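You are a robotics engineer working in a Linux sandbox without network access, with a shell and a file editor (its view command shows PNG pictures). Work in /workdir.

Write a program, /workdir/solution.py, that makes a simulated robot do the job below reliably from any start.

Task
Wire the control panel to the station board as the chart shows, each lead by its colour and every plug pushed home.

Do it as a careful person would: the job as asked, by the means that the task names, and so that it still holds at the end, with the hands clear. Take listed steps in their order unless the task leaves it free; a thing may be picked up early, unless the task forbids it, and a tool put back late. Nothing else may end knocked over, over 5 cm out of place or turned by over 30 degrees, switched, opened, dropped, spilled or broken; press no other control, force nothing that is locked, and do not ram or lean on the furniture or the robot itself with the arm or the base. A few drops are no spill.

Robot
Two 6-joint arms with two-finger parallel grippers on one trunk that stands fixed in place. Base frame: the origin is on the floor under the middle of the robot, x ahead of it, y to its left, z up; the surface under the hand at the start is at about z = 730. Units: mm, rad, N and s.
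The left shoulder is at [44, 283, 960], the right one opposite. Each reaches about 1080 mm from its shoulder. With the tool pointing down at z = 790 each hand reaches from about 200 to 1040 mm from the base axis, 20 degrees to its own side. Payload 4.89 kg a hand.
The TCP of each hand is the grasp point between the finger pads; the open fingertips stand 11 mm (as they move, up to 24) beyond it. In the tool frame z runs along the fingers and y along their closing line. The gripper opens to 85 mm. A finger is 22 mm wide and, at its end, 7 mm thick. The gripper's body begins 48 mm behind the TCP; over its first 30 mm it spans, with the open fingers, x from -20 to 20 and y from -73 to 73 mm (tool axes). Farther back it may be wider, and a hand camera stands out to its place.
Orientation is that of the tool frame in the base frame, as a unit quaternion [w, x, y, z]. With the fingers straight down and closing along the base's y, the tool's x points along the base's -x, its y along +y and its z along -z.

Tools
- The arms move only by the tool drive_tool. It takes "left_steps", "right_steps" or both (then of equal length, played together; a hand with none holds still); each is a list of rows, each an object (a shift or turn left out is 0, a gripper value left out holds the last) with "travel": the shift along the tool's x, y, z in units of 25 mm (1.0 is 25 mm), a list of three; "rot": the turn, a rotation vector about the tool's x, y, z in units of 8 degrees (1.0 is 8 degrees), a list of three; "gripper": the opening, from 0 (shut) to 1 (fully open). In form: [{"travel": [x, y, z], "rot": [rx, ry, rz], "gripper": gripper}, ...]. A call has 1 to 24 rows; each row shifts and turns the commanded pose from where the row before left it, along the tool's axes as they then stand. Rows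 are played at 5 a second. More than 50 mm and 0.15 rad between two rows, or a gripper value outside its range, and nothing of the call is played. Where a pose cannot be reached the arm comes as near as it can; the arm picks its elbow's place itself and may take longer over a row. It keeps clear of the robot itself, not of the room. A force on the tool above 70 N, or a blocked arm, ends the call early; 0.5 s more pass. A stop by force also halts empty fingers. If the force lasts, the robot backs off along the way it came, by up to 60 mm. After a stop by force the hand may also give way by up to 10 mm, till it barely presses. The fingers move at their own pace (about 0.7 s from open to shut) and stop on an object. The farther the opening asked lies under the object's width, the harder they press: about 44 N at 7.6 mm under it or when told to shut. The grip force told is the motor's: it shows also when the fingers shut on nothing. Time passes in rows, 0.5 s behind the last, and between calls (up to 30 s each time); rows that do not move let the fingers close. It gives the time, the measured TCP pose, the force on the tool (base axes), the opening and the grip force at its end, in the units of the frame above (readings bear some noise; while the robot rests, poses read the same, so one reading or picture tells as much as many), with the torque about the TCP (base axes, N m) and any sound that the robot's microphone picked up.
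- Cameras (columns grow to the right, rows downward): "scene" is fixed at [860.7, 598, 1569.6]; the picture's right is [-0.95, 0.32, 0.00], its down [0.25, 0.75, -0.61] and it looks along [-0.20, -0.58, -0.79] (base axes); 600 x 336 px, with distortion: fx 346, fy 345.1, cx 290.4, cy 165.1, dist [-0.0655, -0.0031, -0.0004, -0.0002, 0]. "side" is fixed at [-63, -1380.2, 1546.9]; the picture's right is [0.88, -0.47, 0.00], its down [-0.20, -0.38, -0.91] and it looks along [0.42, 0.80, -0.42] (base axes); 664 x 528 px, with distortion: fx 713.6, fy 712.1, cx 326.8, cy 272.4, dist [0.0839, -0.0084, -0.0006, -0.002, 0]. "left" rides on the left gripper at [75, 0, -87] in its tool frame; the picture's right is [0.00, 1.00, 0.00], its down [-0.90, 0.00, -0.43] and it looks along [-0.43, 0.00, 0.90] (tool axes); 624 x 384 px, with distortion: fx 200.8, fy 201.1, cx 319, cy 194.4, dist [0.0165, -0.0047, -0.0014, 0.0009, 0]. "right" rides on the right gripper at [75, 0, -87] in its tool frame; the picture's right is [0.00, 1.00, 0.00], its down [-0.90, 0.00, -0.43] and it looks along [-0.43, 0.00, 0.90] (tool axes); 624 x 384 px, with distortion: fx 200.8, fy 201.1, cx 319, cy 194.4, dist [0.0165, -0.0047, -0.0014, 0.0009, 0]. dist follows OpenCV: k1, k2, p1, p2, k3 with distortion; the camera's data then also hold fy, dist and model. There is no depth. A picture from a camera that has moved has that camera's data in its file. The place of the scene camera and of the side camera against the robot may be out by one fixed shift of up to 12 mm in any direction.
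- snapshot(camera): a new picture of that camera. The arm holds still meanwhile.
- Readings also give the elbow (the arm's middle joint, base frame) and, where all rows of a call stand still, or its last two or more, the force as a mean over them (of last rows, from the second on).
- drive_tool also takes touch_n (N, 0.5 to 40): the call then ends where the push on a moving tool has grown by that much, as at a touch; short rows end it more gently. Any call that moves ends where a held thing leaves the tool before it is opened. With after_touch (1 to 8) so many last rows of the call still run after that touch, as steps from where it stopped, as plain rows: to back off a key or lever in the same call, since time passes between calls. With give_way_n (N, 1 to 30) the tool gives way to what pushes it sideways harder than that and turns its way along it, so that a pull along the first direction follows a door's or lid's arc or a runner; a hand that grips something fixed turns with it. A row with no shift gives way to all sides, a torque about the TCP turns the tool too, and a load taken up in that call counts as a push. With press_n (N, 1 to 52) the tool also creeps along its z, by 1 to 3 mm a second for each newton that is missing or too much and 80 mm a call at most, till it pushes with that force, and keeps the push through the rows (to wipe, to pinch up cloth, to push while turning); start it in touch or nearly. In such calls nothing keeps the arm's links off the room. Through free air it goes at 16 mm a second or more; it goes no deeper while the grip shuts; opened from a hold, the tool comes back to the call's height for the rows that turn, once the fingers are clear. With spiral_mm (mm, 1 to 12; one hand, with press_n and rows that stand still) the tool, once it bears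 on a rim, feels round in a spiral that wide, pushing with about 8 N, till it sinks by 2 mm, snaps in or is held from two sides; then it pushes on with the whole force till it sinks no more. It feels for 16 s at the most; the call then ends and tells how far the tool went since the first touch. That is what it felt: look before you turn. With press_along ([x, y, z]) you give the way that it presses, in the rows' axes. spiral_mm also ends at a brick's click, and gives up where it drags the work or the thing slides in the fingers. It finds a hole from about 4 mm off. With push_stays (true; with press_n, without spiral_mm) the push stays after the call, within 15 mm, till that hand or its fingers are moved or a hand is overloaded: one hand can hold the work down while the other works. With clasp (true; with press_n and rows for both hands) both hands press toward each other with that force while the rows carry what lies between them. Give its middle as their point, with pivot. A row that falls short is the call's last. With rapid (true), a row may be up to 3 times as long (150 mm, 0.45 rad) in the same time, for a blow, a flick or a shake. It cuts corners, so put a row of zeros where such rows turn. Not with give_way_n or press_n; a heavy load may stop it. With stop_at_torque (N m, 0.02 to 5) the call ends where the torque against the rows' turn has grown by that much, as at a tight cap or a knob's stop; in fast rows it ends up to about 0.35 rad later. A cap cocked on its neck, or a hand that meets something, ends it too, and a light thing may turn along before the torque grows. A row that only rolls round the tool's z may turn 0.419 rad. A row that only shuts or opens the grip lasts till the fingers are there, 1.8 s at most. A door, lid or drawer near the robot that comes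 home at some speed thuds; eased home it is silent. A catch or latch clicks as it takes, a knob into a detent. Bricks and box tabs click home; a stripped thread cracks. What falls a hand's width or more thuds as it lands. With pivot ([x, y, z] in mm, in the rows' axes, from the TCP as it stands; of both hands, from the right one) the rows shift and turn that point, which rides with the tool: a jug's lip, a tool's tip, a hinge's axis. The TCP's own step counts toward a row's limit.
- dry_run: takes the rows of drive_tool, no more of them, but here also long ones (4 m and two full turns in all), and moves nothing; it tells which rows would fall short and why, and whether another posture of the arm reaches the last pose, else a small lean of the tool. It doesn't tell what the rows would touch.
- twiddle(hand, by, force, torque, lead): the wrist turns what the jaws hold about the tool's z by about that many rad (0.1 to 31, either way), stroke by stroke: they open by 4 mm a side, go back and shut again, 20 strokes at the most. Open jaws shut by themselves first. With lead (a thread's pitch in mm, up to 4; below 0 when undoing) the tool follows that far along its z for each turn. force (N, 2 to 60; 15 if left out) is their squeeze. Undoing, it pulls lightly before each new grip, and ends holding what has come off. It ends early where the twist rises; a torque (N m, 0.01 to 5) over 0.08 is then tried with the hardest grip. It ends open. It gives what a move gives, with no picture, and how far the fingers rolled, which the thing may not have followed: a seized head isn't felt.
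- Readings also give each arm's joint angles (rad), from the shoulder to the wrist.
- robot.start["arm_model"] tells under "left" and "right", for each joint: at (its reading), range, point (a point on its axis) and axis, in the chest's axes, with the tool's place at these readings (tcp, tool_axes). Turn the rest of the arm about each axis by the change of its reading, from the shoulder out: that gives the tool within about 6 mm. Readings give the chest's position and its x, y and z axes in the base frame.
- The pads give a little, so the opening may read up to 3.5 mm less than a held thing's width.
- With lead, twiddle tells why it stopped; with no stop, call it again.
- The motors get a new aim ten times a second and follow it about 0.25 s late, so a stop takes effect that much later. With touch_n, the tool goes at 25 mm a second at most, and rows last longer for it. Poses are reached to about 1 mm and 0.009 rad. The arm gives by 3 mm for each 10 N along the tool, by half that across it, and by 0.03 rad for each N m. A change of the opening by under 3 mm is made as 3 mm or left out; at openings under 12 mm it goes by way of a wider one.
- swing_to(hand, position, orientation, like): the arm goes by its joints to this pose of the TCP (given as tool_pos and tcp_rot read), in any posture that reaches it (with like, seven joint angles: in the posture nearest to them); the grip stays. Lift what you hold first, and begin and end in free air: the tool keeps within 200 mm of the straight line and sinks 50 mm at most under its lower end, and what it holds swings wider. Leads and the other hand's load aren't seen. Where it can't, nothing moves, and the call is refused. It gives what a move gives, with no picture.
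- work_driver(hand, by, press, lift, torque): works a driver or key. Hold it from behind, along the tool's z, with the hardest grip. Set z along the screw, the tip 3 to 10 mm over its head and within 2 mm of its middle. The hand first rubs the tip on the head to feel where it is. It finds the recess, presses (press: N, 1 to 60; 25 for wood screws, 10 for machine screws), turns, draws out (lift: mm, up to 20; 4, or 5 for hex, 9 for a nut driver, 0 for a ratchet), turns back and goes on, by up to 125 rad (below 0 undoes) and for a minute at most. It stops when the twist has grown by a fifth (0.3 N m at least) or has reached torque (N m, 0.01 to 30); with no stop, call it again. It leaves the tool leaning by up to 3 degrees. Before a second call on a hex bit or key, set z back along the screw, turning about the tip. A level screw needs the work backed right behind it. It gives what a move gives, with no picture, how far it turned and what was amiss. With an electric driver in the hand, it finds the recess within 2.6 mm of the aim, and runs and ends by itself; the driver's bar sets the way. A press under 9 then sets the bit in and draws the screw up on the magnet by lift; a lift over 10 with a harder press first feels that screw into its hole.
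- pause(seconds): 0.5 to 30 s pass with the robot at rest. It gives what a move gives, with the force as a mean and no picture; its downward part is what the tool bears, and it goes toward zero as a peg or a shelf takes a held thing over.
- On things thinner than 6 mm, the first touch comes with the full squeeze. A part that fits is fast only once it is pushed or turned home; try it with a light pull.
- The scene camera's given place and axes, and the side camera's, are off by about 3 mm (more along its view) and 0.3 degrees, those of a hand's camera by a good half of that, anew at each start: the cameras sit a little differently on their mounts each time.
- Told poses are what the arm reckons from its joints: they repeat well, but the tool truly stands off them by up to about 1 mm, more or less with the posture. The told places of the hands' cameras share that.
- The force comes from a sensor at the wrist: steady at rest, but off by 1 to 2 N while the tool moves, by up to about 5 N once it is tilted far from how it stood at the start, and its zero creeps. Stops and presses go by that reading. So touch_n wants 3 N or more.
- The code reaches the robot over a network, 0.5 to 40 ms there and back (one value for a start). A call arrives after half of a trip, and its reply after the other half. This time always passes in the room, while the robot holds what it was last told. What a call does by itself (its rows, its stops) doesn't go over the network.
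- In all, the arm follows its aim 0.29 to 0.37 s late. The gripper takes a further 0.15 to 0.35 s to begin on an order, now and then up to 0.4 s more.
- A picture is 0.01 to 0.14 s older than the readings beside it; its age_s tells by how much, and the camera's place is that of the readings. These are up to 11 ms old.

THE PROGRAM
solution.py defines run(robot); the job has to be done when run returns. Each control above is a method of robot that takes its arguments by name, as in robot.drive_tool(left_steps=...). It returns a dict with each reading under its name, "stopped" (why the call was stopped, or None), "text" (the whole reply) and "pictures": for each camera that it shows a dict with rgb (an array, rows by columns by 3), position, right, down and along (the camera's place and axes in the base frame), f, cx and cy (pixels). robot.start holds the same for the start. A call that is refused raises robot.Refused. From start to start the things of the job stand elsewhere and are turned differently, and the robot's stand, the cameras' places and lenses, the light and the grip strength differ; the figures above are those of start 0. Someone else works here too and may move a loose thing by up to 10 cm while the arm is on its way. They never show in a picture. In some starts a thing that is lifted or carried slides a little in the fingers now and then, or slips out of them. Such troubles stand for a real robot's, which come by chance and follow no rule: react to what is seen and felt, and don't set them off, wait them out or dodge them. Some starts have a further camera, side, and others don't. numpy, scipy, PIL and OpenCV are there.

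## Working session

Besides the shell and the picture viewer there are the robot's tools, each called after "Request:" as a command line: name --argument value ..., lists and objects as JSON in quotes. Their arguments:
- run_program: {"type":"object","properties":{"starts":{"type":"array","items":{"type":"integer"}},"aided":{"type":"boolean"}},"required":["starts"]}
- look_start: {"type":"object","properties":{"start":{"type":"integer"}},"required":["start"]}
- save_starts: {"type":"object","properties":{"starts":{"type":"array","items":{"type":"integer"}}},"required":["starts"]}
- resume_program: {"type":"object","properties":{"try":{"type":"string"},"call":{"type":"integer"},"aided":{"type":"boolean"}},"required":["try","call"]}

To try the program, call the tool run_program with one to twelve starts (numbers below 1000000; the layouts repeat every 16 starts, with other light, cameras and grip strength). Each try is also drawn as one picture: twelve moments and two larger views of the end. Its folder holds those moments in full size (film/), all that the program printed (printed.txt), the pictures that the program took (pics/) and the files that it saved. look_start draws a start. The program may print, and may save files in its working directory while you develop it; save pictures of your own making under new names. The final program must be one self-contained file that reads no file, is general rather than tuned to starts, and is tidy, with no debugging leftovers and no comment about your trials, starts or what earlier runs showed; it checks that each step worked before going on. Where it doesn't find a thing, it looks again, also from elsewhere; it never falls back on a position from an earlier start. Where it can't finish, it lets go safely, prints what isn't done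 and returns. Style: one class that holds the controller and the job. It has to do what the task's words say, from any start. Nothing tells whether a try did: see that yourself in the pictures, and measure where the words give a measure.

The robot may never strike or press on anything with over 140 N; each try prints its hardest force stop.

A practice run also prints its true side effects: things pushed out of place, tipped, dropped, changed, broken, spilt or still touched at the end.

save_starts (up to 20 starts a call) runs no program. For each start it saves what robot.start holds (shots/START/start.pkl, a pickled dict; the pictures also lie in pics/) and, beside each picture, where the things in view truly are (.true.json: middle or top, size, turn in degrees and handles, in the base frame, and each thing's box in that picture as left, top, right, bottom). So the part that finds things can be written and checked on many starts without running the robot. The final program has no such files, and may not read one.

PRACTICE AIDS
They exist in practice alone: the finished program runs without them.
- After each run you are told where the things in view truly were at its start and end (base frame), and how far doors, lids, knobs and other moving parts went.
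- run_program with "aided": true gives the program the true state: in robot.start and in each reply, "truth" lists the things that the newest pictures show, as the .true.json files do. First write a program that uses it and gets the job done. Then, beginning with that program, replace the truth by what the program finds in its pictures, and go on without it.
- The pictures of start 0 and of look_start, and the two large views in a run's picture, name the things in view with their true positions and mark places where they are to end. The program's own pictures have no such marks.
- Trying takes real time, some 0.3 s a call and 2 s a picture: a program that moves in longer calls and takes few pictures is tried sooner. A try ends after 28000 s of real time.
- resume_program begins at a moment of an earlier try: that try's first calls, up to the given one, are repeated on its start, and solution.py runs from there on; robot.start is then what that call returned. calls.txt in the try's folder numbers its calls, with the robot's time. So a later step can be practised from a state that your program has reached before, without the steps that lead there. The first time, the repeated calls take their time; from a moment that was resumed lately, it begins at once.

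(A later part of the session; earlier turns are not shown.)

```bash
cd /workdir && ls && wc -l main.py debug.py
```

```text
b1.py
b2.py
base.py
build.sh
debug.py
drift.py
ds.py
e1.py
e2.py
e3.py
e4.py
e5.py
e6.py
e7.py
e8.py
geo.py
inhand.py
lay.py
m0.py
m0.res
m1.py
m1.res
m2.py
m2.res
main.py
main_v1.py
miss.py
mont.py
off.py
pics
pk.py
pz.py
resume.py
runs
rv.py
seg.py
shots
solution.py
start0
summ.py
t1.py
t2.py
t3.py
t4.py
t5.py
t6.py
t7.py
v
vis1.py
vis2.py
vis3.py
x1.py
 1149 main.py
   88 debug.py
 1237 total
```

```bash
cd /workdir && sed -n 1,420p main.py
```

```text
"""Wire the control panel to the station board as the chart shows.

The hand cameras find the two boxes, their sockets and the chart. Then, plug by plug, a hand looks, grips the
plug from above, carries it low to its socket and presses it in till it snaps. A plug that has no room for the
fingers is first slid or drawn into the open. Lengths are in mm, angles in rad.
A pose is [x, y, z, yaw, roll, lean]: yaw is the heading of a held plug's pin, roll tips the hand about that
heading, and lean tips the fingers forward along it.
"""
from itertools import product
from types import SimpleNamespace

import cv2
import numpy as np
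from scipy import ndimage
from scipy.optimize import least_squares, linear_sum_assignment
from scipy.sparse.csgraph import dijkstra
from scipy.spatial.distance import cdist
from scipy.spatial.transform import Rotation

HANDS = {'left': 1, 'right': -1}
UP = np.array([0.0, 0.0, 1.0])
FINGERS_DOWN = np.diag([-1.0, 1.0, -1.0])
COMPASS = [np.array([np.cos(turn), np.sin(turn), 0.0]) for turn in np.radians(np.arange(0, 360, 15))]

# The robot.
FULL_OPENING = 85.0
FINGERTIP, FINGER_WIDTH = 24.5, 22.0
WRIST, WRIST_OFFSET, WRIST_REACH, WRIST_TURN = 242.0, 134.0, 876.0, 2.9

# The things of the job.
NOMINAL_TABLE = 730.0
LEADS = 5
PLUG_LENGTH, PLUG_WIDTH, PIN = 26.0, 14.0, 10.0
CORD_LENGTH, CORD_WIDTH = 560.0, 4.0
BOX_HEIGHT, BOX_DEPTH = 62.0, 200.0
COLOUR_NAMES = {0: 'red', 25: 'orange', 50: 'yellow', 130: 'green', 220: 'blue', 285: 'purple'}

# The way of working.
HOVER, CARRY = 88.0, 44.0
STANDOFF, DRAW = 6.0, 70.0
POKE, POKE_PITCH, POKES = 5.5, 2.3, 20
SEATING_FORCE, GRIP_HOLDS, MOST_FORCE = 18.0, 36.0, 46.0
TRIES = 10


# ---------------------------------------------------------------- geometry

def heading(angle):
    return np.array([np.cos(angle), np.sin(angle), 0.0])


def wrap(angle):
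    return (angle + np.pi) % (2 * np.pi) - np.pi


def ramp(value, low, high):
    return np.clip((value - low) / (high - low), 0.0, 1.0)


def make_pose(place, yaw=0.0, roll=0.0, lean=0.0):
    return np.array([*place, yaw, roll, lean], float)


def shifted(pose, shift):
    return pose + np.r_[shift, 0, 0, 0]


def axes_of(pose):
    return Rotation.from_euler('ZXY', [pose[3], pose[4], -pose[5]]).as_matrix() @ FINGERS_DOWN


def tip_pose(point, yaw, lean):
    """The pose that has the middle of the fingertips at a point."""
    pose = make_pose(point, yaw, 0.0, lean)
    return shifted(pose, -axes_of(pose)[:, 2] * FINGERTIP)


def grid(origin, down, right, rows, columns):
    """Points of a plane, by rows and columns."""
    return np.asarray(origin, float) + np.multiply.outer(rows, down)[:, None] + np.multiply.outer(columns, right)[None]


def make_block(foot, yaw, width, depth, height):
    """An upright block, given by the middle of its front's lower edge and the heading from there inward."""
    return SimpleNamespace(foot=np.array(foot, float), yaw=yaw, normal=heading(yaw), left=heading(yaw + np.pi / 2),
                           width=width, depth=depth, height=height)


def block_frame(block):
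    """A block's middle, axes and half sizes."""
    half = np.array([block.depth, block.width, block.height]) / 2
    return block.foot + block.normal * half[0] + UP * half[2], np.array([block.normal, block.left, UP]), half


def clearance(points, blocks):
    """The least distance of the points from the blocks; below 0 where one is inside."""
    return min((np.abs((points - middle) @ axes.T) - half).max(-1).min()
               for middle, axes, half in map(block_frame, blocks))


def hidden_by(block, eye, points, margin=3.0):
    """Which of the points an eye sees only through the block."""
    middle, axes, half = block_frame(block)
    start, ray = axes @ (eye - middle), (points - eye) @ axes.T
    ray[np.abs(ray) < 1e-6] = 1e-6
    low, high = (-half - margin - start) / ray, (half + margin - start) / ray
    enter = np.minimum(low, high).max(-1)
    return (enter < np.maximum(low, high).min(-1)) & (enter < 1.02)


def hand_outline(opening):
    """Points on the fingers, their links and the camera, in the tool's axes."""
    back = np.array([0, 7, 14, 20, 29, 37.5, 42, 46, 51, 58, 65, 78, 92, 120])
    outer = np.interp(back, [0, 20, 37.5, 51, 92, 120], np.r_[opening / 2 + np.array([7, 10, 14, 32]), 66, 73])
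    thick = np.interp(back, [51, 92], [11, 20])
    links = [(along * x, side * y, FINGERTIP - z) for x, y, z in zip(thick, outer, back)
             for along in (-1, 0, 1) for side in (-1, 1)]
    pads = [(x, side * opening / 2, FINGERTIP) for x in (-11, 0, 11) for side in (-1, 1)]
    return np.array(links + pads + list(product((55, 95), (-25, 25), (-70, -100))), float)


# ---------------------------------------------------------------- pictures

def make_view(picture, fingertip):
    """A hand picture with its pinhole model, and the row from which the fingers are in the way."""
    u, _, vt = np.linalg.svd(np.array([picture['right'], picture['down'], picture['along']], float))
    view = SimpleNamespace(
        rgb=np.asarray(picture['rgb'], np.float32), place=np.array(picture['position'], float), axes=u @ vt,
        focus=np.array([picture['f'], picture.get('fy', picture['f'])], float),
        centre=np.array([picture['cx'], picture['cy']], float),
        dist=np.array(picture.get('dist', np.zeros(5)), float))
    view.free_rows = project(view, fingertip)[1] - 1
    return view


def project(view, points):
    """The pixels of base-frame points; what lies far outside the picture gets a negative place."""
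    local = (np.asarray(points, float) - view.place) @ view.axes.T
    depth = np.maximum(local[..., 2], 1e-3)
    x, y = np.clip(local[..., 0] / depth, -9, 9), np.clip(local[..., 1] / depth, -9, 9)
    k1, k2, p1, p2, k3 = view.dist
    r2 = x * x + y * y
    radial = 1 + r2 * (k1 + r2 * (k2 + r2 * k3))
    bent = np.stack([x * radial + 2 * p1 * x * y + p2 * (r2 + 2 * x * x),
                     y * radial + 2 * p2 * x * y + p1 * (r2 + 2 * y * y)], -1)
    return np.where(np.asarray(r2)[..., None] < 4.5, bent * view.focus + view.centre, -100.0)


def sample(view, points):
    """The colours at a grid of points, and which of them the camera sees past the fingers."""
    pixels = project(view, points).astype(np.float32)
    u, v = pixels[..., 0], pixels[..., 1]
    colours = cv2.remap(view.rgb, u, v, cv2.INTER_LINEAR, borderMode=cv2.BORDER_REPLICATE)
    return colours, (u > 1) & (u < view.rgb.shape[1] - 2) & (v > 1) & (v < view.free_rows)


def hsv(colours):
    """Hue in degrees, saturation and brightness."""
    return cv2.split(cv2.cvtColor(np.ascontiguousarray(colours, np.float32), cv2.COLOR_RGB2HSV))


def hue_gap(hue, other):
    return np.abs((hue - other + 180) % 360 - 180)


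def disk(size):
    size = int(round(size)) | 1
    return cv2.getStructuringElement(cv2.MORPH_ELLIPSE, (size, size))


def opened(mask, size):
    return cv2.morphologyEx(mask.astype(np.uint8), cv2.MORPH_OPEN, disk(size)) > 0


def closed(mask, size):
    return cv2.morphologyEx(mask.astype(np.uint8), cv2.MORPH_CLOSE, disk(size)) > 0


def grey_gains(colours, where):
    """Gains that make the prevailing grey among these colours neutral and as bright as 1."""
    pixels = colours[where] if where.sum() > 50 else colours.reshape(-1, 3)
    top = pixels.max(1)
    grey = (top - pixels.min(1) < 0.22 * top) & (top > 0.5 * np.median(top))
    return 1 / np.maximum(np.median(pixels[grey] if grey.sum() > 50 else pixels, 0), 1)


def is_grey(colours):
    _, saturation, value = hsv(colours)
    return (saturation < 0.22) & (value > 0.25)


def is_panel(colours):
    red, green, _ = cv2.split(colours)
    return (colours.max(-1) < 0.42) & (red < 0.25) & (green > 0.9 * red)


def is_wood(colours):
    hue, saturation, value = hsv(colours)
    return (hue_gap(hue, 32) < 16) & (saturation > 0.33) & (value > 0.12)


# ---------------------------------------------------------------- boxes, table and sockets

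def fit_line(x, y, tolerance):
    """The line x = a + b y that most of the points lie on, and which of them do."""
    best = np.zeros(len(x), bool)
    for slope in np.arange(-0.5, 0.5, 0.01):
        offset = x - slope * y
        order = np.sort(offset)
        first = np.argmax(np.searchsorted(order, order + 2 * tolerance) - np.arange(len(order)))
        near = np.abs(offset - order[first] - tolerance) <= tolerance
        if near.sum() > best.sum():
            best = near
    b, a = np.polyfit(y[best], x[best], 1)
    return a, b, best


def find_box(view, table_z, looks_like, step=2.5):
    """A box on the grey table, from the foot of its front, or None."""
    points = grid([0, 0, table_z], [1, 0, 0], [0, 1, 0], np.arange(400, 1100, step), np.arange(-700, 800, step))
    colours, seen = sample(view, points)
    gains = grey_gains(colours, seen)
    colours = cv2.GaussianBlur(colours * gains, (0, 0), 0.8)
    solid = opened(closed(looks_like(colours), 6 / step) & seen, 22 / step)
    table = closed(is_grey(colours) & seen, 22 / step)
    gap = int(12 / step)
    foot = solid & ~np.roll(solid, 1, 0) & np.roll(table, gap, 0) & np.roll(table, 3 * gap, 0)
    labels, _ = ndimage.label(solid)
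    foot &= labels == np.argmax(np.bincount(labels[foot], minlength=1))
    if foot.sum() * step < 80:
        return None
    x, y = points[foot][:, 0] - step / 2, points[foot][:, 1]
    a, b, on_line = fit_line(x, y, 1.2 * step)
    middle = np.median(y[on_line])
    box = make_block([a + b * middle, middle, table_z], -np.arctan(b), 0.0, BOX_DEPTH, BOX_HEIGHT)
    along = np.arange(-400.0, 400.0)
    colours, seen = sample(view, grid(box.foot, UP, box.left, np.arange(8.0, 22.0), along))
    runs, _ = ndimage.label(ndimage.binary_closing((looks_like(colours * gains) & seen).mean(0) > 0.4, np.ones(45)))
    span = along[runs == runs[len(along) // 2]]
    box.foot, box.width = box.foot + box.left * span.mean(), span[-1] - span[0]
    return box if 200 < box.width < 450 else None


def find_table(view, box):
    """How far the table reaches from a box's foot: to the front (below 0), to the left and to the right."""
    rows, columns = np.arange(-600.0, -30.0, 3), np.arange(-1000.0, 1000.0, 3)
    colours, seen = sample(view, grid(box.foot, box.normal, box.left, rows, columns))
    table = opened(closed(is_grey(colours * grey_gains(colours, seen)) & seen, 7), 15)
    labels, _ = ndimage.label(table)
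    table &= labels == np.argmax(np.bincount(labels[-40:][table[-40:]], minlength=1))
    if not table.any():
        return None
    across = table[table.sum(1) > 0.6 * table.sum(1).max()].mean(0) > 0.5
    deep = table[:, across].mean(1) > 0.5
    return SimpleNamespace(front=rows[deep][0] + 10, left=columns[across][-1], right=columns[across][0])


def spot_sockets(view, box):
    """The pixels of a row of evenly spaced sockets on a box's front, from left to right."""
    points = grid(box.foot, UP, box.left, np.arange(52, 6, -0.5), np.arange(box.width / 2 + 10, -box.width / 2 - 10, -0.5))
    colours, seen = sample(view, points)
    level = np.log(cv2.GaussianBlur(colours[..., 0], (0, 0), 1) + 12)
    radius = np.hypot(*np.mgrid[-18:19, -18:19]) / 2

    def mean(image, inner, outer):
        kernel = ((radius >= inner) & (radius < outer)).astype(np.float32)
        return cv2.filter2D(image, -1, kernel / kernel.sum(), borderType=cv2.BORDER_REPLICATE)

    around = mean(level, 6, 9)
    spread = np.sqrt(np.maximum(mean(level * level, 6, 9) - around ** 2, 0))
    score = (np.maximum(mean(level, 2.4, 4.4) - around, around - mean(level, 0, 2.8)) - spread) * seen
    score = cv2.GaussianBlur(score, (0, 0), 1)
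    near = np.sqrt(np.clip(cv2.dilate(score, np.ones((11, 9))), 0, 0.5))
    combs = []
    for pitch in range(60, (score.shape[1] - 20) // (LEADS - 1)):
        room = score.shape[1] - pitch * (LEADS - 1)
        total = sum(near[:, k * pitch:k * pitch + room] for k in range(LEADS))
        row, first = np.mean(np.nonzero(total >= total.max() - 1e-3), 1).astype(int)
        combs.append((total.max(), pitch, row, first))
    _, pitch, row, first = max(combs)
    spots = []
    for column in first + pitch * np.arange(LEADS):
        window = np.s_[max(row - 11, 0):row + 12, max(column - 13, 0):column + 14]
        weight = np.maximum(score[window] - 0.6 * score[window].max(), 1e-9)
        spots.append(np.tensordot(weight, points[window], 2) / weight.sum())
    return project(view, spots)


def locate_sockets(views, box):
    """The sockets' places and the front's heading, from several views, or None where these disagree."""
    pixels = np.array([spot_sockets(view, box) for view in views])

    def row_of(fit):
        return fit[:3] + np.outer((LEADS - 1) / 2 - np.arange(LEADS), fit[4] * heading(fit[3] + np.pi / 2))

    fit = least_squares(lambda fit: (np.array([project(view, row_of(fit)) for view in views]) - pixels).ravel(),
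                        [*(box.foot + UP * box.height / 2), box.yaw, box.width / 6],
                        x_scale=[1, 1, 1, 0.01, 0.3], loss='cauchy', f_scale=0.5)
    if np.percentile(np.abs(fit.fun), 80) > 0.8 or abs((fit.x[:3] - box.foot) @ box.normal) > 20:
        return None
    return row_of(fit.x), fit.x[3]


# ---------------------------------------------------------------- the chart and the labels

def read_labels(view, box, places, light):
    """The ink of the writing over each socket; light tells that it is lighter than its ground."""
    half = np.linalg.norm(places[1] - places[0]) / 2 - 1
    inks = []
    for place in places:
        colours, _ = sample(view, grid(place, UP, box.left, np.arange(27.5, 13, -0.4), np.arange(half, -half, -0.4)))
        value = colours.mean(-1)
        if light:
            ink = cv2.morphologyEx(value, cv2.MORPH_TOPHAT, np.ones((25, 25)))
            inks.append(ink / np.maximum(cv2.blur(cv2.dilate(ink, np.ones((75, 45))), (31, 1)), 3))
        else:
            inks.append(1 - value / np.maximum(cv2.morphologyEx(value, cv2.MORPH_CLOSE, np.ones((1, 25))), 1))
    return inks


def read_chart(view, box):
    """The chart's rows: the ink of the panel's word, the lead's hue (None for black), the ink of the board's letter."""
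    points = grid(view.place + box.normal * 330, UP, box.left, np.arange(120, -330, -0.7), np.arange(400, -400, -0.7))
    colours, seen = sample(view, points)
    paper = cv2.morphologyEx(cv2.GaussianBlur(colours, (0, 0), 2), cv2.MORPH_CLOSE, np.ones((61, 61)))
    tint = colours / np.maximum(paper, 1)
    ink = np.clip(1 - tint.min(-1), 0, 1) * seen * (hsv(paper)[1] < 0.25)
    _, labels, outlines, _ = cv2.connectedComponentsWithStats((ink > 0.3).astype(np.uint8))
    bars = [(y + h / 2, x + w / 2, w, k) for k, (x, y, w, h, area) in enumerate(outlines)
            if k and w > 120 and 4.5 < w / h < 12 and 0.3 < area / (w * h) < 0.75]
    bars = sorted(max(([bar for bar in bars if abs(bar[1] - x) < 0.15 * w and abs(bar[2] / w - 1) < 0.15]
                       for _, x, w, _ in bars), key=len, default=[]))
    if len(bars) != LEADS:
        return None
    ends = [(x + side * w / 2, y) for y, x, w, _ in bars for side in (-1, 1)]
    square = [(400 + side * 120, 50 + 45 * k) for k in range(LEADS) for side in (-1, 1)]
    sheet = cv2.warpPerspective(ink, cv2.findHomography(np.float32(ends), np.float32(square))[0], (800, 300))
    rows = []
    for k, bar in enumerate(bars):
        band = sheet[28 + 45 * k:73 + 45 * k]
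        body = (labels == bar[3]) & (ink >= np.median(ink[labels == bar[3]]))
        hue, saturation, value = np.ravel(hsv(np.median(tint[body], 0)[None, None]))
        rows.append(SimpleNamespace(word=first_writing(band[:, 274::-1])[:, ::-1], letter=first_writing(band[:, 526:]),
                                    hue=None if value < 0.4 and saturation < 0.45 else float(hue)))
    return rows


def first_writing(band):
    """The first run of writing in a band of ink, less what reaches in from the rows above and below."""
    labels, _ = ndimage.label(band > 0.3)
    middle = labels[len(band) // 3:2 * len(band) // 3]
    band = band * cv2.dilate(np.isin(labels, middle[middle > 0]).astype(np.uint8), np.ones((5, 5)))
    columns = np.flatnonzero((band > 0.3).sum(0) > 1)
    last = columns[np.diff(columns, append=10 ** 6) > 17]
    return band[:, :last[0] + 3] if len(last) else band


def glyph(ink, size):
    """A piece of writing, cut to its outline and scaled to a standard size, as a unit vector."""
    strong = ink > 0.4 * np.percentile(ink, 99)
    rows, columns = np.flatnonzero(strong.sum(1) > 1), np.flatnonzero(strong.sum(0) > 1)
    if len(rows) < 4 or len(columns) < 2:
        return np.zeros(size[0] * size[1])
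    cut = cv2.resize(ink[rows[0]:rows[-1] + 1, columns[0]:columns[-1] + 1], size, interpolation=cv2.INTER_AREA)
    cut = cv2.GaussianBlur(cut, (0, 0), 1.0).ravel()
    cut -= cut.mean()
    return cut / max(np.linalg.norm(cut), 1e-6)


def match_writing(inks, readings, size):
    """For each ink, the label that shows the same, and by how much that beats swapping any two."""
    wanted = np.array([glyph(ink, size) for ink in inks])
    scores = np.mean([wanted @ np.array([glyph(ink, size) for ink in labels]).T for labels in readings], 0)
    rows, columns = linear_sum_assignment(-scores)
    own, crossed = scores[rows, columns], scores[:, columns]
    margin = own[:, None] + own[None] - crossed - crossed.T
    return columns, margin[~np.eye(len(rows), dtype=bool)].min()


# ---------------------------------------------------------------- leads and plugs

def lead_maps(view, points, on_table, hues, step):
    """For each lead, how strongly each point shows its colour, and where that can be told at all."""
    colours, seen = sample(view, points)
    seen &= on_table
    colours = cv2.GaussianBlur(colours * grey_gains(colours, seen), (0, 0), 0.6 / step)
    hue, saturation, value = hsv(colours)
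    bare = seen & (saturation < 0.2)
    for _ in range(3):
        weight = bare.astype(np.float32) + 1e-3
        ground = cv2.GaussianBlur(value * weight, (0, 0), 12 / step) / cv2.GaussianBlur(weight, (0, 0), 12 / step)
        bare &= value > 0.85 * ground
    ground = np.maximum(ground, 0.05)
    vivid = saturation * ramp(value * saturation / ground, 0.08, 0.17) * seen
    maps = [None if own is None else vivid * ramp(hue_gap(hue, own), 24, 14) for own in hues]
    coloured = ramp(np.max([layer for layer in maps if layer is not None], 0), 0.2, 0.35)
    dark = ramp(value / ground, 0.8, -0.1) * (1 - cv2.dilate(coloured, disk(3 / step))) * seen
    dark = cv2.morphologyEx(dark, cv2.MORPH_CLOSE, disk(12 / step)) * (value < 0.8 * ground) * seen
    return [dark if layer is None else layer for layer in maps], seen


def plug_outline(offsets, yaw, slant):
    """Signed distances of points from a lying plug's body, as a slanting view shows it, and from its tail."""
    axis, side = heading(yaw)[:2], heading(yaw + np.pi / 2)[:2]
    normals = np.array([axis, side, np.array([-slant[1], slant[0]]) / max(np.hypot(*slant), 1e-6)])
    half = np.abs(normals @ np.array([axis * PLUG_LENGTH, side * PLUG_WIDTH, slant * PLUG_WIDTH]).T).sum(1) / 2
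    body = (np.abs(offsets @ normals.T) - np.maximum(half, 1)).max(-1)
    behind = -offsets @ axis
    tail = np.maximum(np.abs(offsets @ side) - np.interp(behind, [22, 25], [3.5, 2]), np.abs(behind - 20) - 14)
    return body, tail


def find_plugs(eye, points, layer, unknown, step):
    """The plugs in one lead's map, best first: middle, heading of the pin, and how badly each fits."""
    core = disk(13 / step).astype(np.float32)
    fill = cv2.filter2D(np.minimum(layer, 0.55), -1, core / core.sum())
    plugs = []
    for _ in range(4):
        peak = np.unravel_index(np.argmax(fill), fill.shape)
        if fill[peak] < 0.27:
```

```bash
cd /workdir && sed -n 420,780p main.py
```

```text
        if fill[peak] < 0.27:
            break
        distance = np.linalg.norm(points - points[peak], axis=-1)
        spot = np.average(points[distance < 14], 0, fill[distance < 14] ** 6)
        near = distance < 42
        level = max(np.percentile(layer[distance < 7], 60), 0.2)
        offsets, shown, weight = (points[near] - spot)[:, :2], ramp(layer[near] / level, 0.35, 0.8), 1 - unknown[near]
        slant = (spot - eye)[:2] / (eye[2] - spot[2])

        def residual(pose):
            return (ramp(np.minimum(*plug_outline(offsets - pose[:2], pose[2], slant)), 1.8, -1.2) - shown) * weight

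        guess = min(([0, 0, yaw] for yaw in np.radians(np.arange(0, 360, 15))),
                    key=lambda pose: np.sum(residual(pose) ** 2))
        pose = min((least_squares(residual, np.add(guess, [0, 0, turn]), x_scale=[1, 1, 0.08], max_nfev=25)
                    for turn in (0, np.pi)), key=lambda fit: fit.cost).x
        body, tail = plug_outline(offsets - pose[:2], pose[2], slant)
        inside, around, cord = [np.sum((shown * weight)[where]) / max(np.sum(weight[where]), 1e-6) for where in
                                (body < -1, (body > 2) & (body < 7) & (tail > 3), (tail < 0) & (body > 2))]
        in_view = np.sum(weight[body < 0]) * step ** 2 / (PLUG_LENGTH * PLUG_WIDTH)
        misfit = 1 - inside + around + 0.3 * (1 - cord) + 0.5 * max(0.9 - in_view, 0) + 2 * max(0.42 - level, 0)
        plug = SimpleNamespace(place=spot + np.r_[pose[:2], 0], yaw=wrap(pose[2]), misfit=misfit)
        fill[(distance < 12) | (np.linalg.norm(points - plug.place, axis=-1) < 20)] = 0
        if misfit < 0.42:
            plugs.append(plug)
    return distinct(plugs)


def distinct(plugs):
    """The plugs, best first, less those that are a worse sighting of another."""
    plugs = sorted(plugs, key=lambda plug: plug.misfit)
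    return [plug for k, plug in enumerate(plugs)
            if all(np.linalg.norm(plug.place - other.place) > 30 for other in plugs[:k])]


def plug_block(middle, yaw, tail=8.0):
    """The room that a plug takes up, with so much of its tail."""
    return make_block(middle - heading(yaw) * (PLUG_LENGTH / 2 + tail) - UP * PLUG_WIDTH / 2, yaw,
                      PLUG_WIDTH, PLUG_LENGTH + tail, PLUG_WIDTH)


def cords_near(plug, shift, half_length, half_width):
    """The area that other cords cover of a patch that lies shifted along a plug."""
    scene = plug.scene
    cords = scene.points[scene.others[plug.lead] > 0.5] - plug.place
    along, across = cords @ heading(plug.yaw), cords @ heading(plug.yaw + np.pi / 2)
    return np.sum((np.abs(along - shift) < half_length) & (np.abs(across) < half_width)) * scene.step ** 2


def covered(plug, shift=0.0):
    """How surely another cord lies over a plug, from 0 to 1."""
    return ramp(cords_near(plug, shift, FINGER_WIDTH / 2 + 2, PLUG_WIDTH / 2 - 2), 8, 30)


def cord_points(scene, lead):
    """Points of a lead's cord as it lies on the table."""
    labels, _ = ndimage.label(closed(scene.maps[lead] > 0.4, 5 / scene.step), np.ones((3, 3)))
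    long = [k + 1 for k, spans in enumerate(ndimage.find_objects(labels))
            if max(span.stop - span.start for span in spans) * scene.step > 25]
    points = scene.points[np.isin(labels, long)]
    points = points[::len(points) // 1500 + 1]
    rays = points - scene.eye
    return points - rays * (PLUG_WIDTH - CORD_WIDTH) / 2 / rays[:, 2:]


def along_cord(points, start):
    """How far each point of a cord is from a place, going along the cord; gaps count for more."""
    gaps = cdist(points, points)
    return dijkstra(gaps + 3 * np.maximum(gaps - 10, 0), indices=np.argmin(np.linalg.norm(points - start, axis=1)))


def cord_course(points, spot):
    """The middle and heading of a cord around a spot, or None where it isn't one thin straight piece."""
    piece = points[np.linalg.norm(points - spot, axis=1) < 15]
    if len(piece) < 8:
        return None
    spreads, axes = np.linalg.eigh(np.cov(piece[:, :2].T))
    return (piece.mean(0), np.arctan2(axes[1, 1], axes[0, 1])) if spreads[0] < 6 and spreads[1] > 45 else None


# ---------------------------------------------------------------- the controller and the job

class Wiring:
    def __init__(self, robot):
        self.robot = robot
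        self.state = robot.start
        self.aim = {hand: np.zeros(6) for hand in HANDS}
        self.aim = {hand: self.measured(hand) for hand in HANDS}
        chest, axes = np.array(self.state['chest position']), np.array(self.state['chest axes'])
        self.column = {hand: chest + np.array(self.state['arm_model'][hand]['point'][0]) @ axes for hand in HANDS}
        self.table_z = dict.fromkeys(HANDS, NOMINAL_TABLE)
        self.sounds = []
        self.boxes = {}
        self.edges = None
        self.hues = []
        self.sockets = []
        self.tried = []

    # ------------------------------------------------------------ moving and looking

    def measured(self, hand):
        w, x, y, z = self.state[hand + '_tcp_rot']
        yaw, roll, lean = Rotation.from_matrix(Rotation.from_quat([x, y, z, w]).as_matrix() @ FINGERS_DOWN).as_euler('ZXY')
        return make_pose(self.state[hand + '_tool_pos'], self.aim[hand][3] + wrap(yaw - self.aim[hand][3]), roll, -lean)

    def width(self, hand):
        return self.state[hand + '_width']

    def listen(self, reply):
        """Note the sounds in a reply; after a pop, no plug is known to be home."""
        sounds = [line for line in reply['text'].split('\n') if line.startswith('heard')]
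        self.sounds += sounds
        if any('pop' in sound for sound in sounds):
            for socket in self.sockets:
                socket.doubtful |= socket.home
        return reply

    def drive(self, hand, rows, **options):
        """Play rows; tells whether they all ran."""
        for first in range(0, len(rows), 24):
            self.state = self.listen(self.robot.drive_tool(**{hand + '_steps': rows[first:first + 24]}, **options))
            if self.state['stopped']:
                self.aim[hand] = self.measured(hand)
                return False
        return True

    def move(self, hand, *poses, opening=None, step=40.0, firm=False, **options):
        """Go through the poses in straight lines; tells whether the hand got to the last.

        A firm move pushes on something, so the arm may give and stay short of its aim. After any other, the
        reckoned aim is drawn toward the measured pose, so that the two don't drift apart.
        """
        path = [self.aim[hand]]
        for pose in poses:
            change = pose - path[-1]
            count = int(max(np.linalg.norm(change[:3]) / step, np.linalg.norm(change[3:]) / 0.125)) + 1
            path += list(np.linspace(path[-1], pose, count + 1)[1:])
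        rows = [{'travel': (axes_of(a).T @ (b - a)[:3] / 25).tolist(),
                 'rot': (Rotation.from_matrix(axes_of(a).T @ axes_of(b)).as_rotvec() / np.radians(8)).tolist()}
                for a, b in zip(path, path[1:] + path[-1:])]
        if opening is not None:
            rows[0]['gripper'] = opening / FULL_OPENING
        self.aim[hand] = path[-1]
        if not self.drive(hand, rows, **options):
            return False
        error = np.zeros(6) if firm else self.measured(hand) - path[-1]
        arrived = np.linalg.norm(error[:3]) < 6 and np.abs(error[3:]).max() < 0.06
        self.aim[hand] = path[-1] + error * (0.4 if arrived else 1.0)
        return arrived

    def set_opening(self, hand, opening):
        self.drive(hand, [{'gripper': opening / FULL_OPENING}])

    def travel(self, hand, pose, opening=None):
        """Go to a pose by way of a height that clears the boxes; after a stop, try again from higher up."""
        for extra in (0, 40):
            height = self.table_z[hand] + HOVER + extra
            ends = [shifted(end, UP * (height - end[2])) for end in (self.aim[hand], pose) if end[2] < height - 5]
            if self.move(hand, *ends, pose, opening=opening):
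                return True
        return False

    def feel(self, hand, shift, force, step=5.0):
        """Move straight till the hand meets that force; tells whether it met something."""
        start = self.aim[hand]
        if self.move(hand, shifted(start, shift), step=step, touch_n=force):
            return False
        self.aim[hand] = shifted(start, shift * ((self.measured(hand) - start)[:3] @ shift) / (shift @ shift))
        return True

    def force(self, hand):
        return np.array(self.state[hand + '_force'])

    def heard(self, sound, since=0):
        return any(sound in line for line in self.sounds[since:])

    def look(self, hand):
        pose = self.measured(hand)
        fingertip = pose[:3] + axes_of(pose) @ [11, 0, 12 if self.width(hand) > 80 else 25]
        return make_view(self.listen(self.robot.snapshot(camera=hand))['pictures'][hand], fingertip)

    def wrist_bearing(self, hand, pose):
        """The distance of the wrist from the arm's column, and the heading of the arm that puts it there."""
        x, y, _ = pose[:3] - axes_of(pose)[:, 2] * WRIST - self.column[hand]
        distance = max(np.hypot(x, y), 2 * WRIST_OFFSET)
        return distance, np.arctan2(y, x) + HANDS[hand] * np.arcsin(WRIST_OFFSET / distance)

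    def reaches(self, hand, pose):
        return self.wrist_bearing(hand, pose)[0] < WRIST_REACH

    def lean_for(self, hand, tip, yaw):
        """The least lean with which a hand gets its fingertips to a point."""
        leans = np.radians(np.arange(0, 28, 3))
        return next((lean for lean in leans if self.reaches(hand, tip_pose(tip, yaw, lean))), leans[-1])

    def within_turn(self, hand, pose):
        """The pose with its yaw as the wrist can take it."""
        bearing = self.wrist_bearing(hand, pose)[1]
        return make_pose(pose[:3], bearing + np.clip(wrap(pose[3] - bearing), -WRIST_TURN, WRIST_TURN), *pose[4:])

    def facing(self, box, back, left, height, lean=0.0):
        """A pose that faces a box, given from the middle of its foot; lean in degrees."""
        return make_pose(box.foot - box.normal * back + box.left * left + UP * height, box.yaw, 0.0, np.radians(lean))

    # ------------------------------------------------------------ the survey

    def survey(self):
        view = self.find_boxes()
        for hand in HANDS:
            self.feel_table(hand)
        if not self.place_boxes(view):
            self.find_boxes()
        for hand in HANDS:
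            self.find_sockets(hand)
        self.follow_chart()
        self.retire('left')

    def find_boxes(self):
        """Look over the table till both boxes show; gives that view."""
        self.travel('right', make_pose([520, -430, self.table_z['right'] + 350]), FULL_OPENING)
        for x, y, height, lean in ((450, 150, 370, 25), (480, 30, 330, 30), (450, 300, 390, 25), (560, 150, 390, 25)):
            self.travel('left', make_pose([x, y, self.table_z['left'] + height], lean=np.radians(lean)), FULL_OPENING)
            view = self.look('left')
            if self.place_boxes(view):
                return view
        raise RuntimeError('the panel and the board were not found')

    def place_boxes(self, view):
        """Give each hand the box on its side; tells whether the view shows both, side by side on the table."""
        table_z = np.mean(list(self.table_z.values()))
        panel, board = find_box(view, table_z, is_panel), find_box(view, table_z, is_wood)
        if panel is None or board is None:
            return False
        panel.name, board.name = 'panel', 'board'
        left, right = sorted([panel, board], key=lambda box: -box.foot[1])
        edges = find_table(view, left)
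        if edges is None or not edges.right < (right.foot - left.foot) @ left.left < -(left.width + right.width) / 2 + 20:
            return False
        self.boxes, self.edges = {'left': left, 'right': right}, edges
        return True

    def feel_table(self, hand):
        """Touch a bare spot of the table, to know its height as this arm reckons it."""
        self.retire(hand)
        points, on_table = self.table_grid(hand, self.aim[hand], 3.0)
        view = self.look(hand)
        colours, seen = sample(view, points)
        colours = colours * grey_gains(colours, seen)
        even = cv2.morphologyEx(colours.min(-1), cv2.MORPH_BLACKHAT, disk(9)) < 0.3 * colours.min(-1)
        bare = opened(is_grey(colours) & even & seen & on_table(view), 2)
        bare &= (points - self.boxes[hand].foot) @ self.boxes[hand].normal < -45
        room = ndimage.distance_transform_edt(np.pad(bare, 1))[1:-1, 1:-1]
        pose = make_pose(points[np.unravel_index(np.argmax(room), room.shape)], self.boxes[hand].yaw)
        pose[2] = self.table_z[hand] + FINGERTIP
        if self.travel(hand, shifted(pose, UP * 35), PLUG_WIDTH):
            if self.feel(hand, -UP * 65, 4.0, step=3.0) and abs(self.measured(hand)[2] - pose[2]) < 28:
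                self.table_z[hand] = self.measured(hand)[2] - FINGERTIP
        self.retire(hand)

    def find_sockets(self, hand):
        """Look at the front of this hand's box from two sides, and place its sockets and read their labels."""
        box = self.boxes[hand]
        for back, side, height in ((56, 45, 92), (70, 60, 105), (45, 30, 100)):
            views = []
            for left in (side, -side):
                self.travel(hand, self.facing(box, back, left * HANDS[hand], height, 55), FULL_OPENING)
                views.append(self.look(hand))
            found = locate_sockets(views, box)
            if found is not None:
                break
        else:
            raise RuntimeError(f'the sockets of the {box.name} were not found')
        box.places, box.yaw = found
        box.normal, box.left = heading(box.yaw), heading(box.yaw + np.pi / 2)
        box.foot += box.normal * ((box.places[0] - box.foot) @ box.normal)
        box.labels = [read_labels(view, box, box.places, box.name == 'panel') for view in views]
        box.offsets = []
        self.retire(hand)

    def follow_chart(self):
        """Read the chart, and list for each lead the socket that it takes on each box."""
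        box = self.boxes['left']
        for back, left, height in ((-20, -140, 330), (10, -110, 350), (40, -170, 320), (40, 0, 350), (60, -260, 380)):
            self.travel('left', self.facing(box, back, left, height, 60), FULL_OPENING)
            rows = read_chart(self.look('left'), box)
            if rows is None or sum(row.hue is None for row in rows) > 1:
                continue
            matches = {hand: match_writing([row.word for row in rows], own.labels, (64, 16)) if own.name == 'panel' else
                       match_writing([row.letter for row in rows], own.labels, (16, 16)) for hand, own in self.boxes.items()}
            if min(margin for _, margin in matches.values()) > 0.12:
                break
        else:
            raise RuntimeError('the chart could not be read')
        self.hues = [row.hue for row in rows]
        self.sockets = [SimpleNamespace(lead=lead, hand=hand, box=self.boxes[hand], place=self.boxes[hand].places[number],
                                        home=False, doubtful=False, tries=0)
                        for hand, (numbers, _) in matches.items() for lead, number in enumerate(numbers)]

    # ------------------------------------------------------------ what lies on the table

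    def lookout(self, hand, back=110, inward=160, height=230):
        """A pose from which a hand sees its half of the table."""
        edge = self.edges.left if hand == 'left' else self.edges.right
        return self.facing(self.boxes['left'], back, edge - HANDS[hand] * inward, height)

    def to_edge(self, points):
        """How far inside the table's front and side edges the points lie."""
        box = self.boxes['left']
        ahead, left = (points - box.foot) @ box.normal, (points - box.foot) @ box.left
        return np.minimum(ahead - self.edges.front, np.minimum(self.edges.left - left, left - self.edges.right))

    def fixtures(self):
        """The boxes, and the plugs that are in them with the stiff part of their cords."""
        seated = [plug_block(socket.place - socket.box.normal * PLUG_LENGTH / 2, socket.box.yaw, 30.0)
                  for socket in self.sockets if socket.home]
        return [*self.boxes.values(), *seated]

    def obstacles(self, scene, place):
        """The loose plugs of a scene, but for the one at a place."""
        return [plug_block(plug.place, plug.yaw) for plug in scene.plugs if np.linalg.norm(plug.place - place) > 8]

    def room(self, place):
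        """How well a place on the table keeps off the boxes and the edges, in mm up to 45."""
        return min(clearance(place, self.boxes.values()) - 20, self.to_edge(place) - 10, 45)

    def table_grid(self, hand, pose, step, reach=(-200, 140, 310)):
        """Points at the height of a lying plug's middle around a pose, and a test for those that show the table."""
        origin = np.r_[pose[:2], self.table_z[hand] + PLUG_WIDTH / 2]
        points = grid(origin, heading(pose[3]), heading(pose[3] + np.pi / 2),
                      np.arange(reach[1], reach[0], -step), np.arange(reach[2], -reach[2], -step))

        def on_table(view):
            beyond = points + (points - view.place) * PLUG_WIDTH / 2 / (view.place[2] - origin[2])
            hidden = np.any([hidden_by(block, view.place, points) for block in self.fixtures()], 0)
            return (self.to_edge(beyond) > 10) & ~hidden

        return points, on_table

    def scan(self, hand, step, **reach):
        """Take a picture, and find in it the leads and the loose plugs around the hand."""
        view = self.look(hand)
        points, on_table = self.table_grid(hand, self.aim[hand], step, **reach)
        maps, seen = lead_maps(view, points, on_table(view), self.hues, step)
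        scene = SimpleNamespace(eye=view.place, points=points, step=step, maps=maps, plugs=[], others=[])
        for lead, layer in enumerate(maps):
            others = [ramp(other - (0.25 if hue is None else 0), 0.25, 0.45)
                      for k, (other, hue) in enumerate(zip(maps, self.hues)) if k != lead]
            scene.others.append(np.max(others, 0))
            if self.open_sockets(lead):
                for plug in find_plugs(view.place, points, layer, np.maximum(0.8 * scene.others[lead], ~seen), step):
                    plug.lead, plug.scene = lead, scene
                    scene.plugs.append(plug)
        return scene

    def open_sockets(self, lead=None):
        return [socket for socket in self.sockets if not socket.home and lead in (None, socket.lead)]

    def times_tried(self, lead, place):
        return sum(other == lead and np.linalg.norm((spot - place)[:2]) < 15 for other, spot in self.tried)

    def loose_plugs(self, scenes):
```

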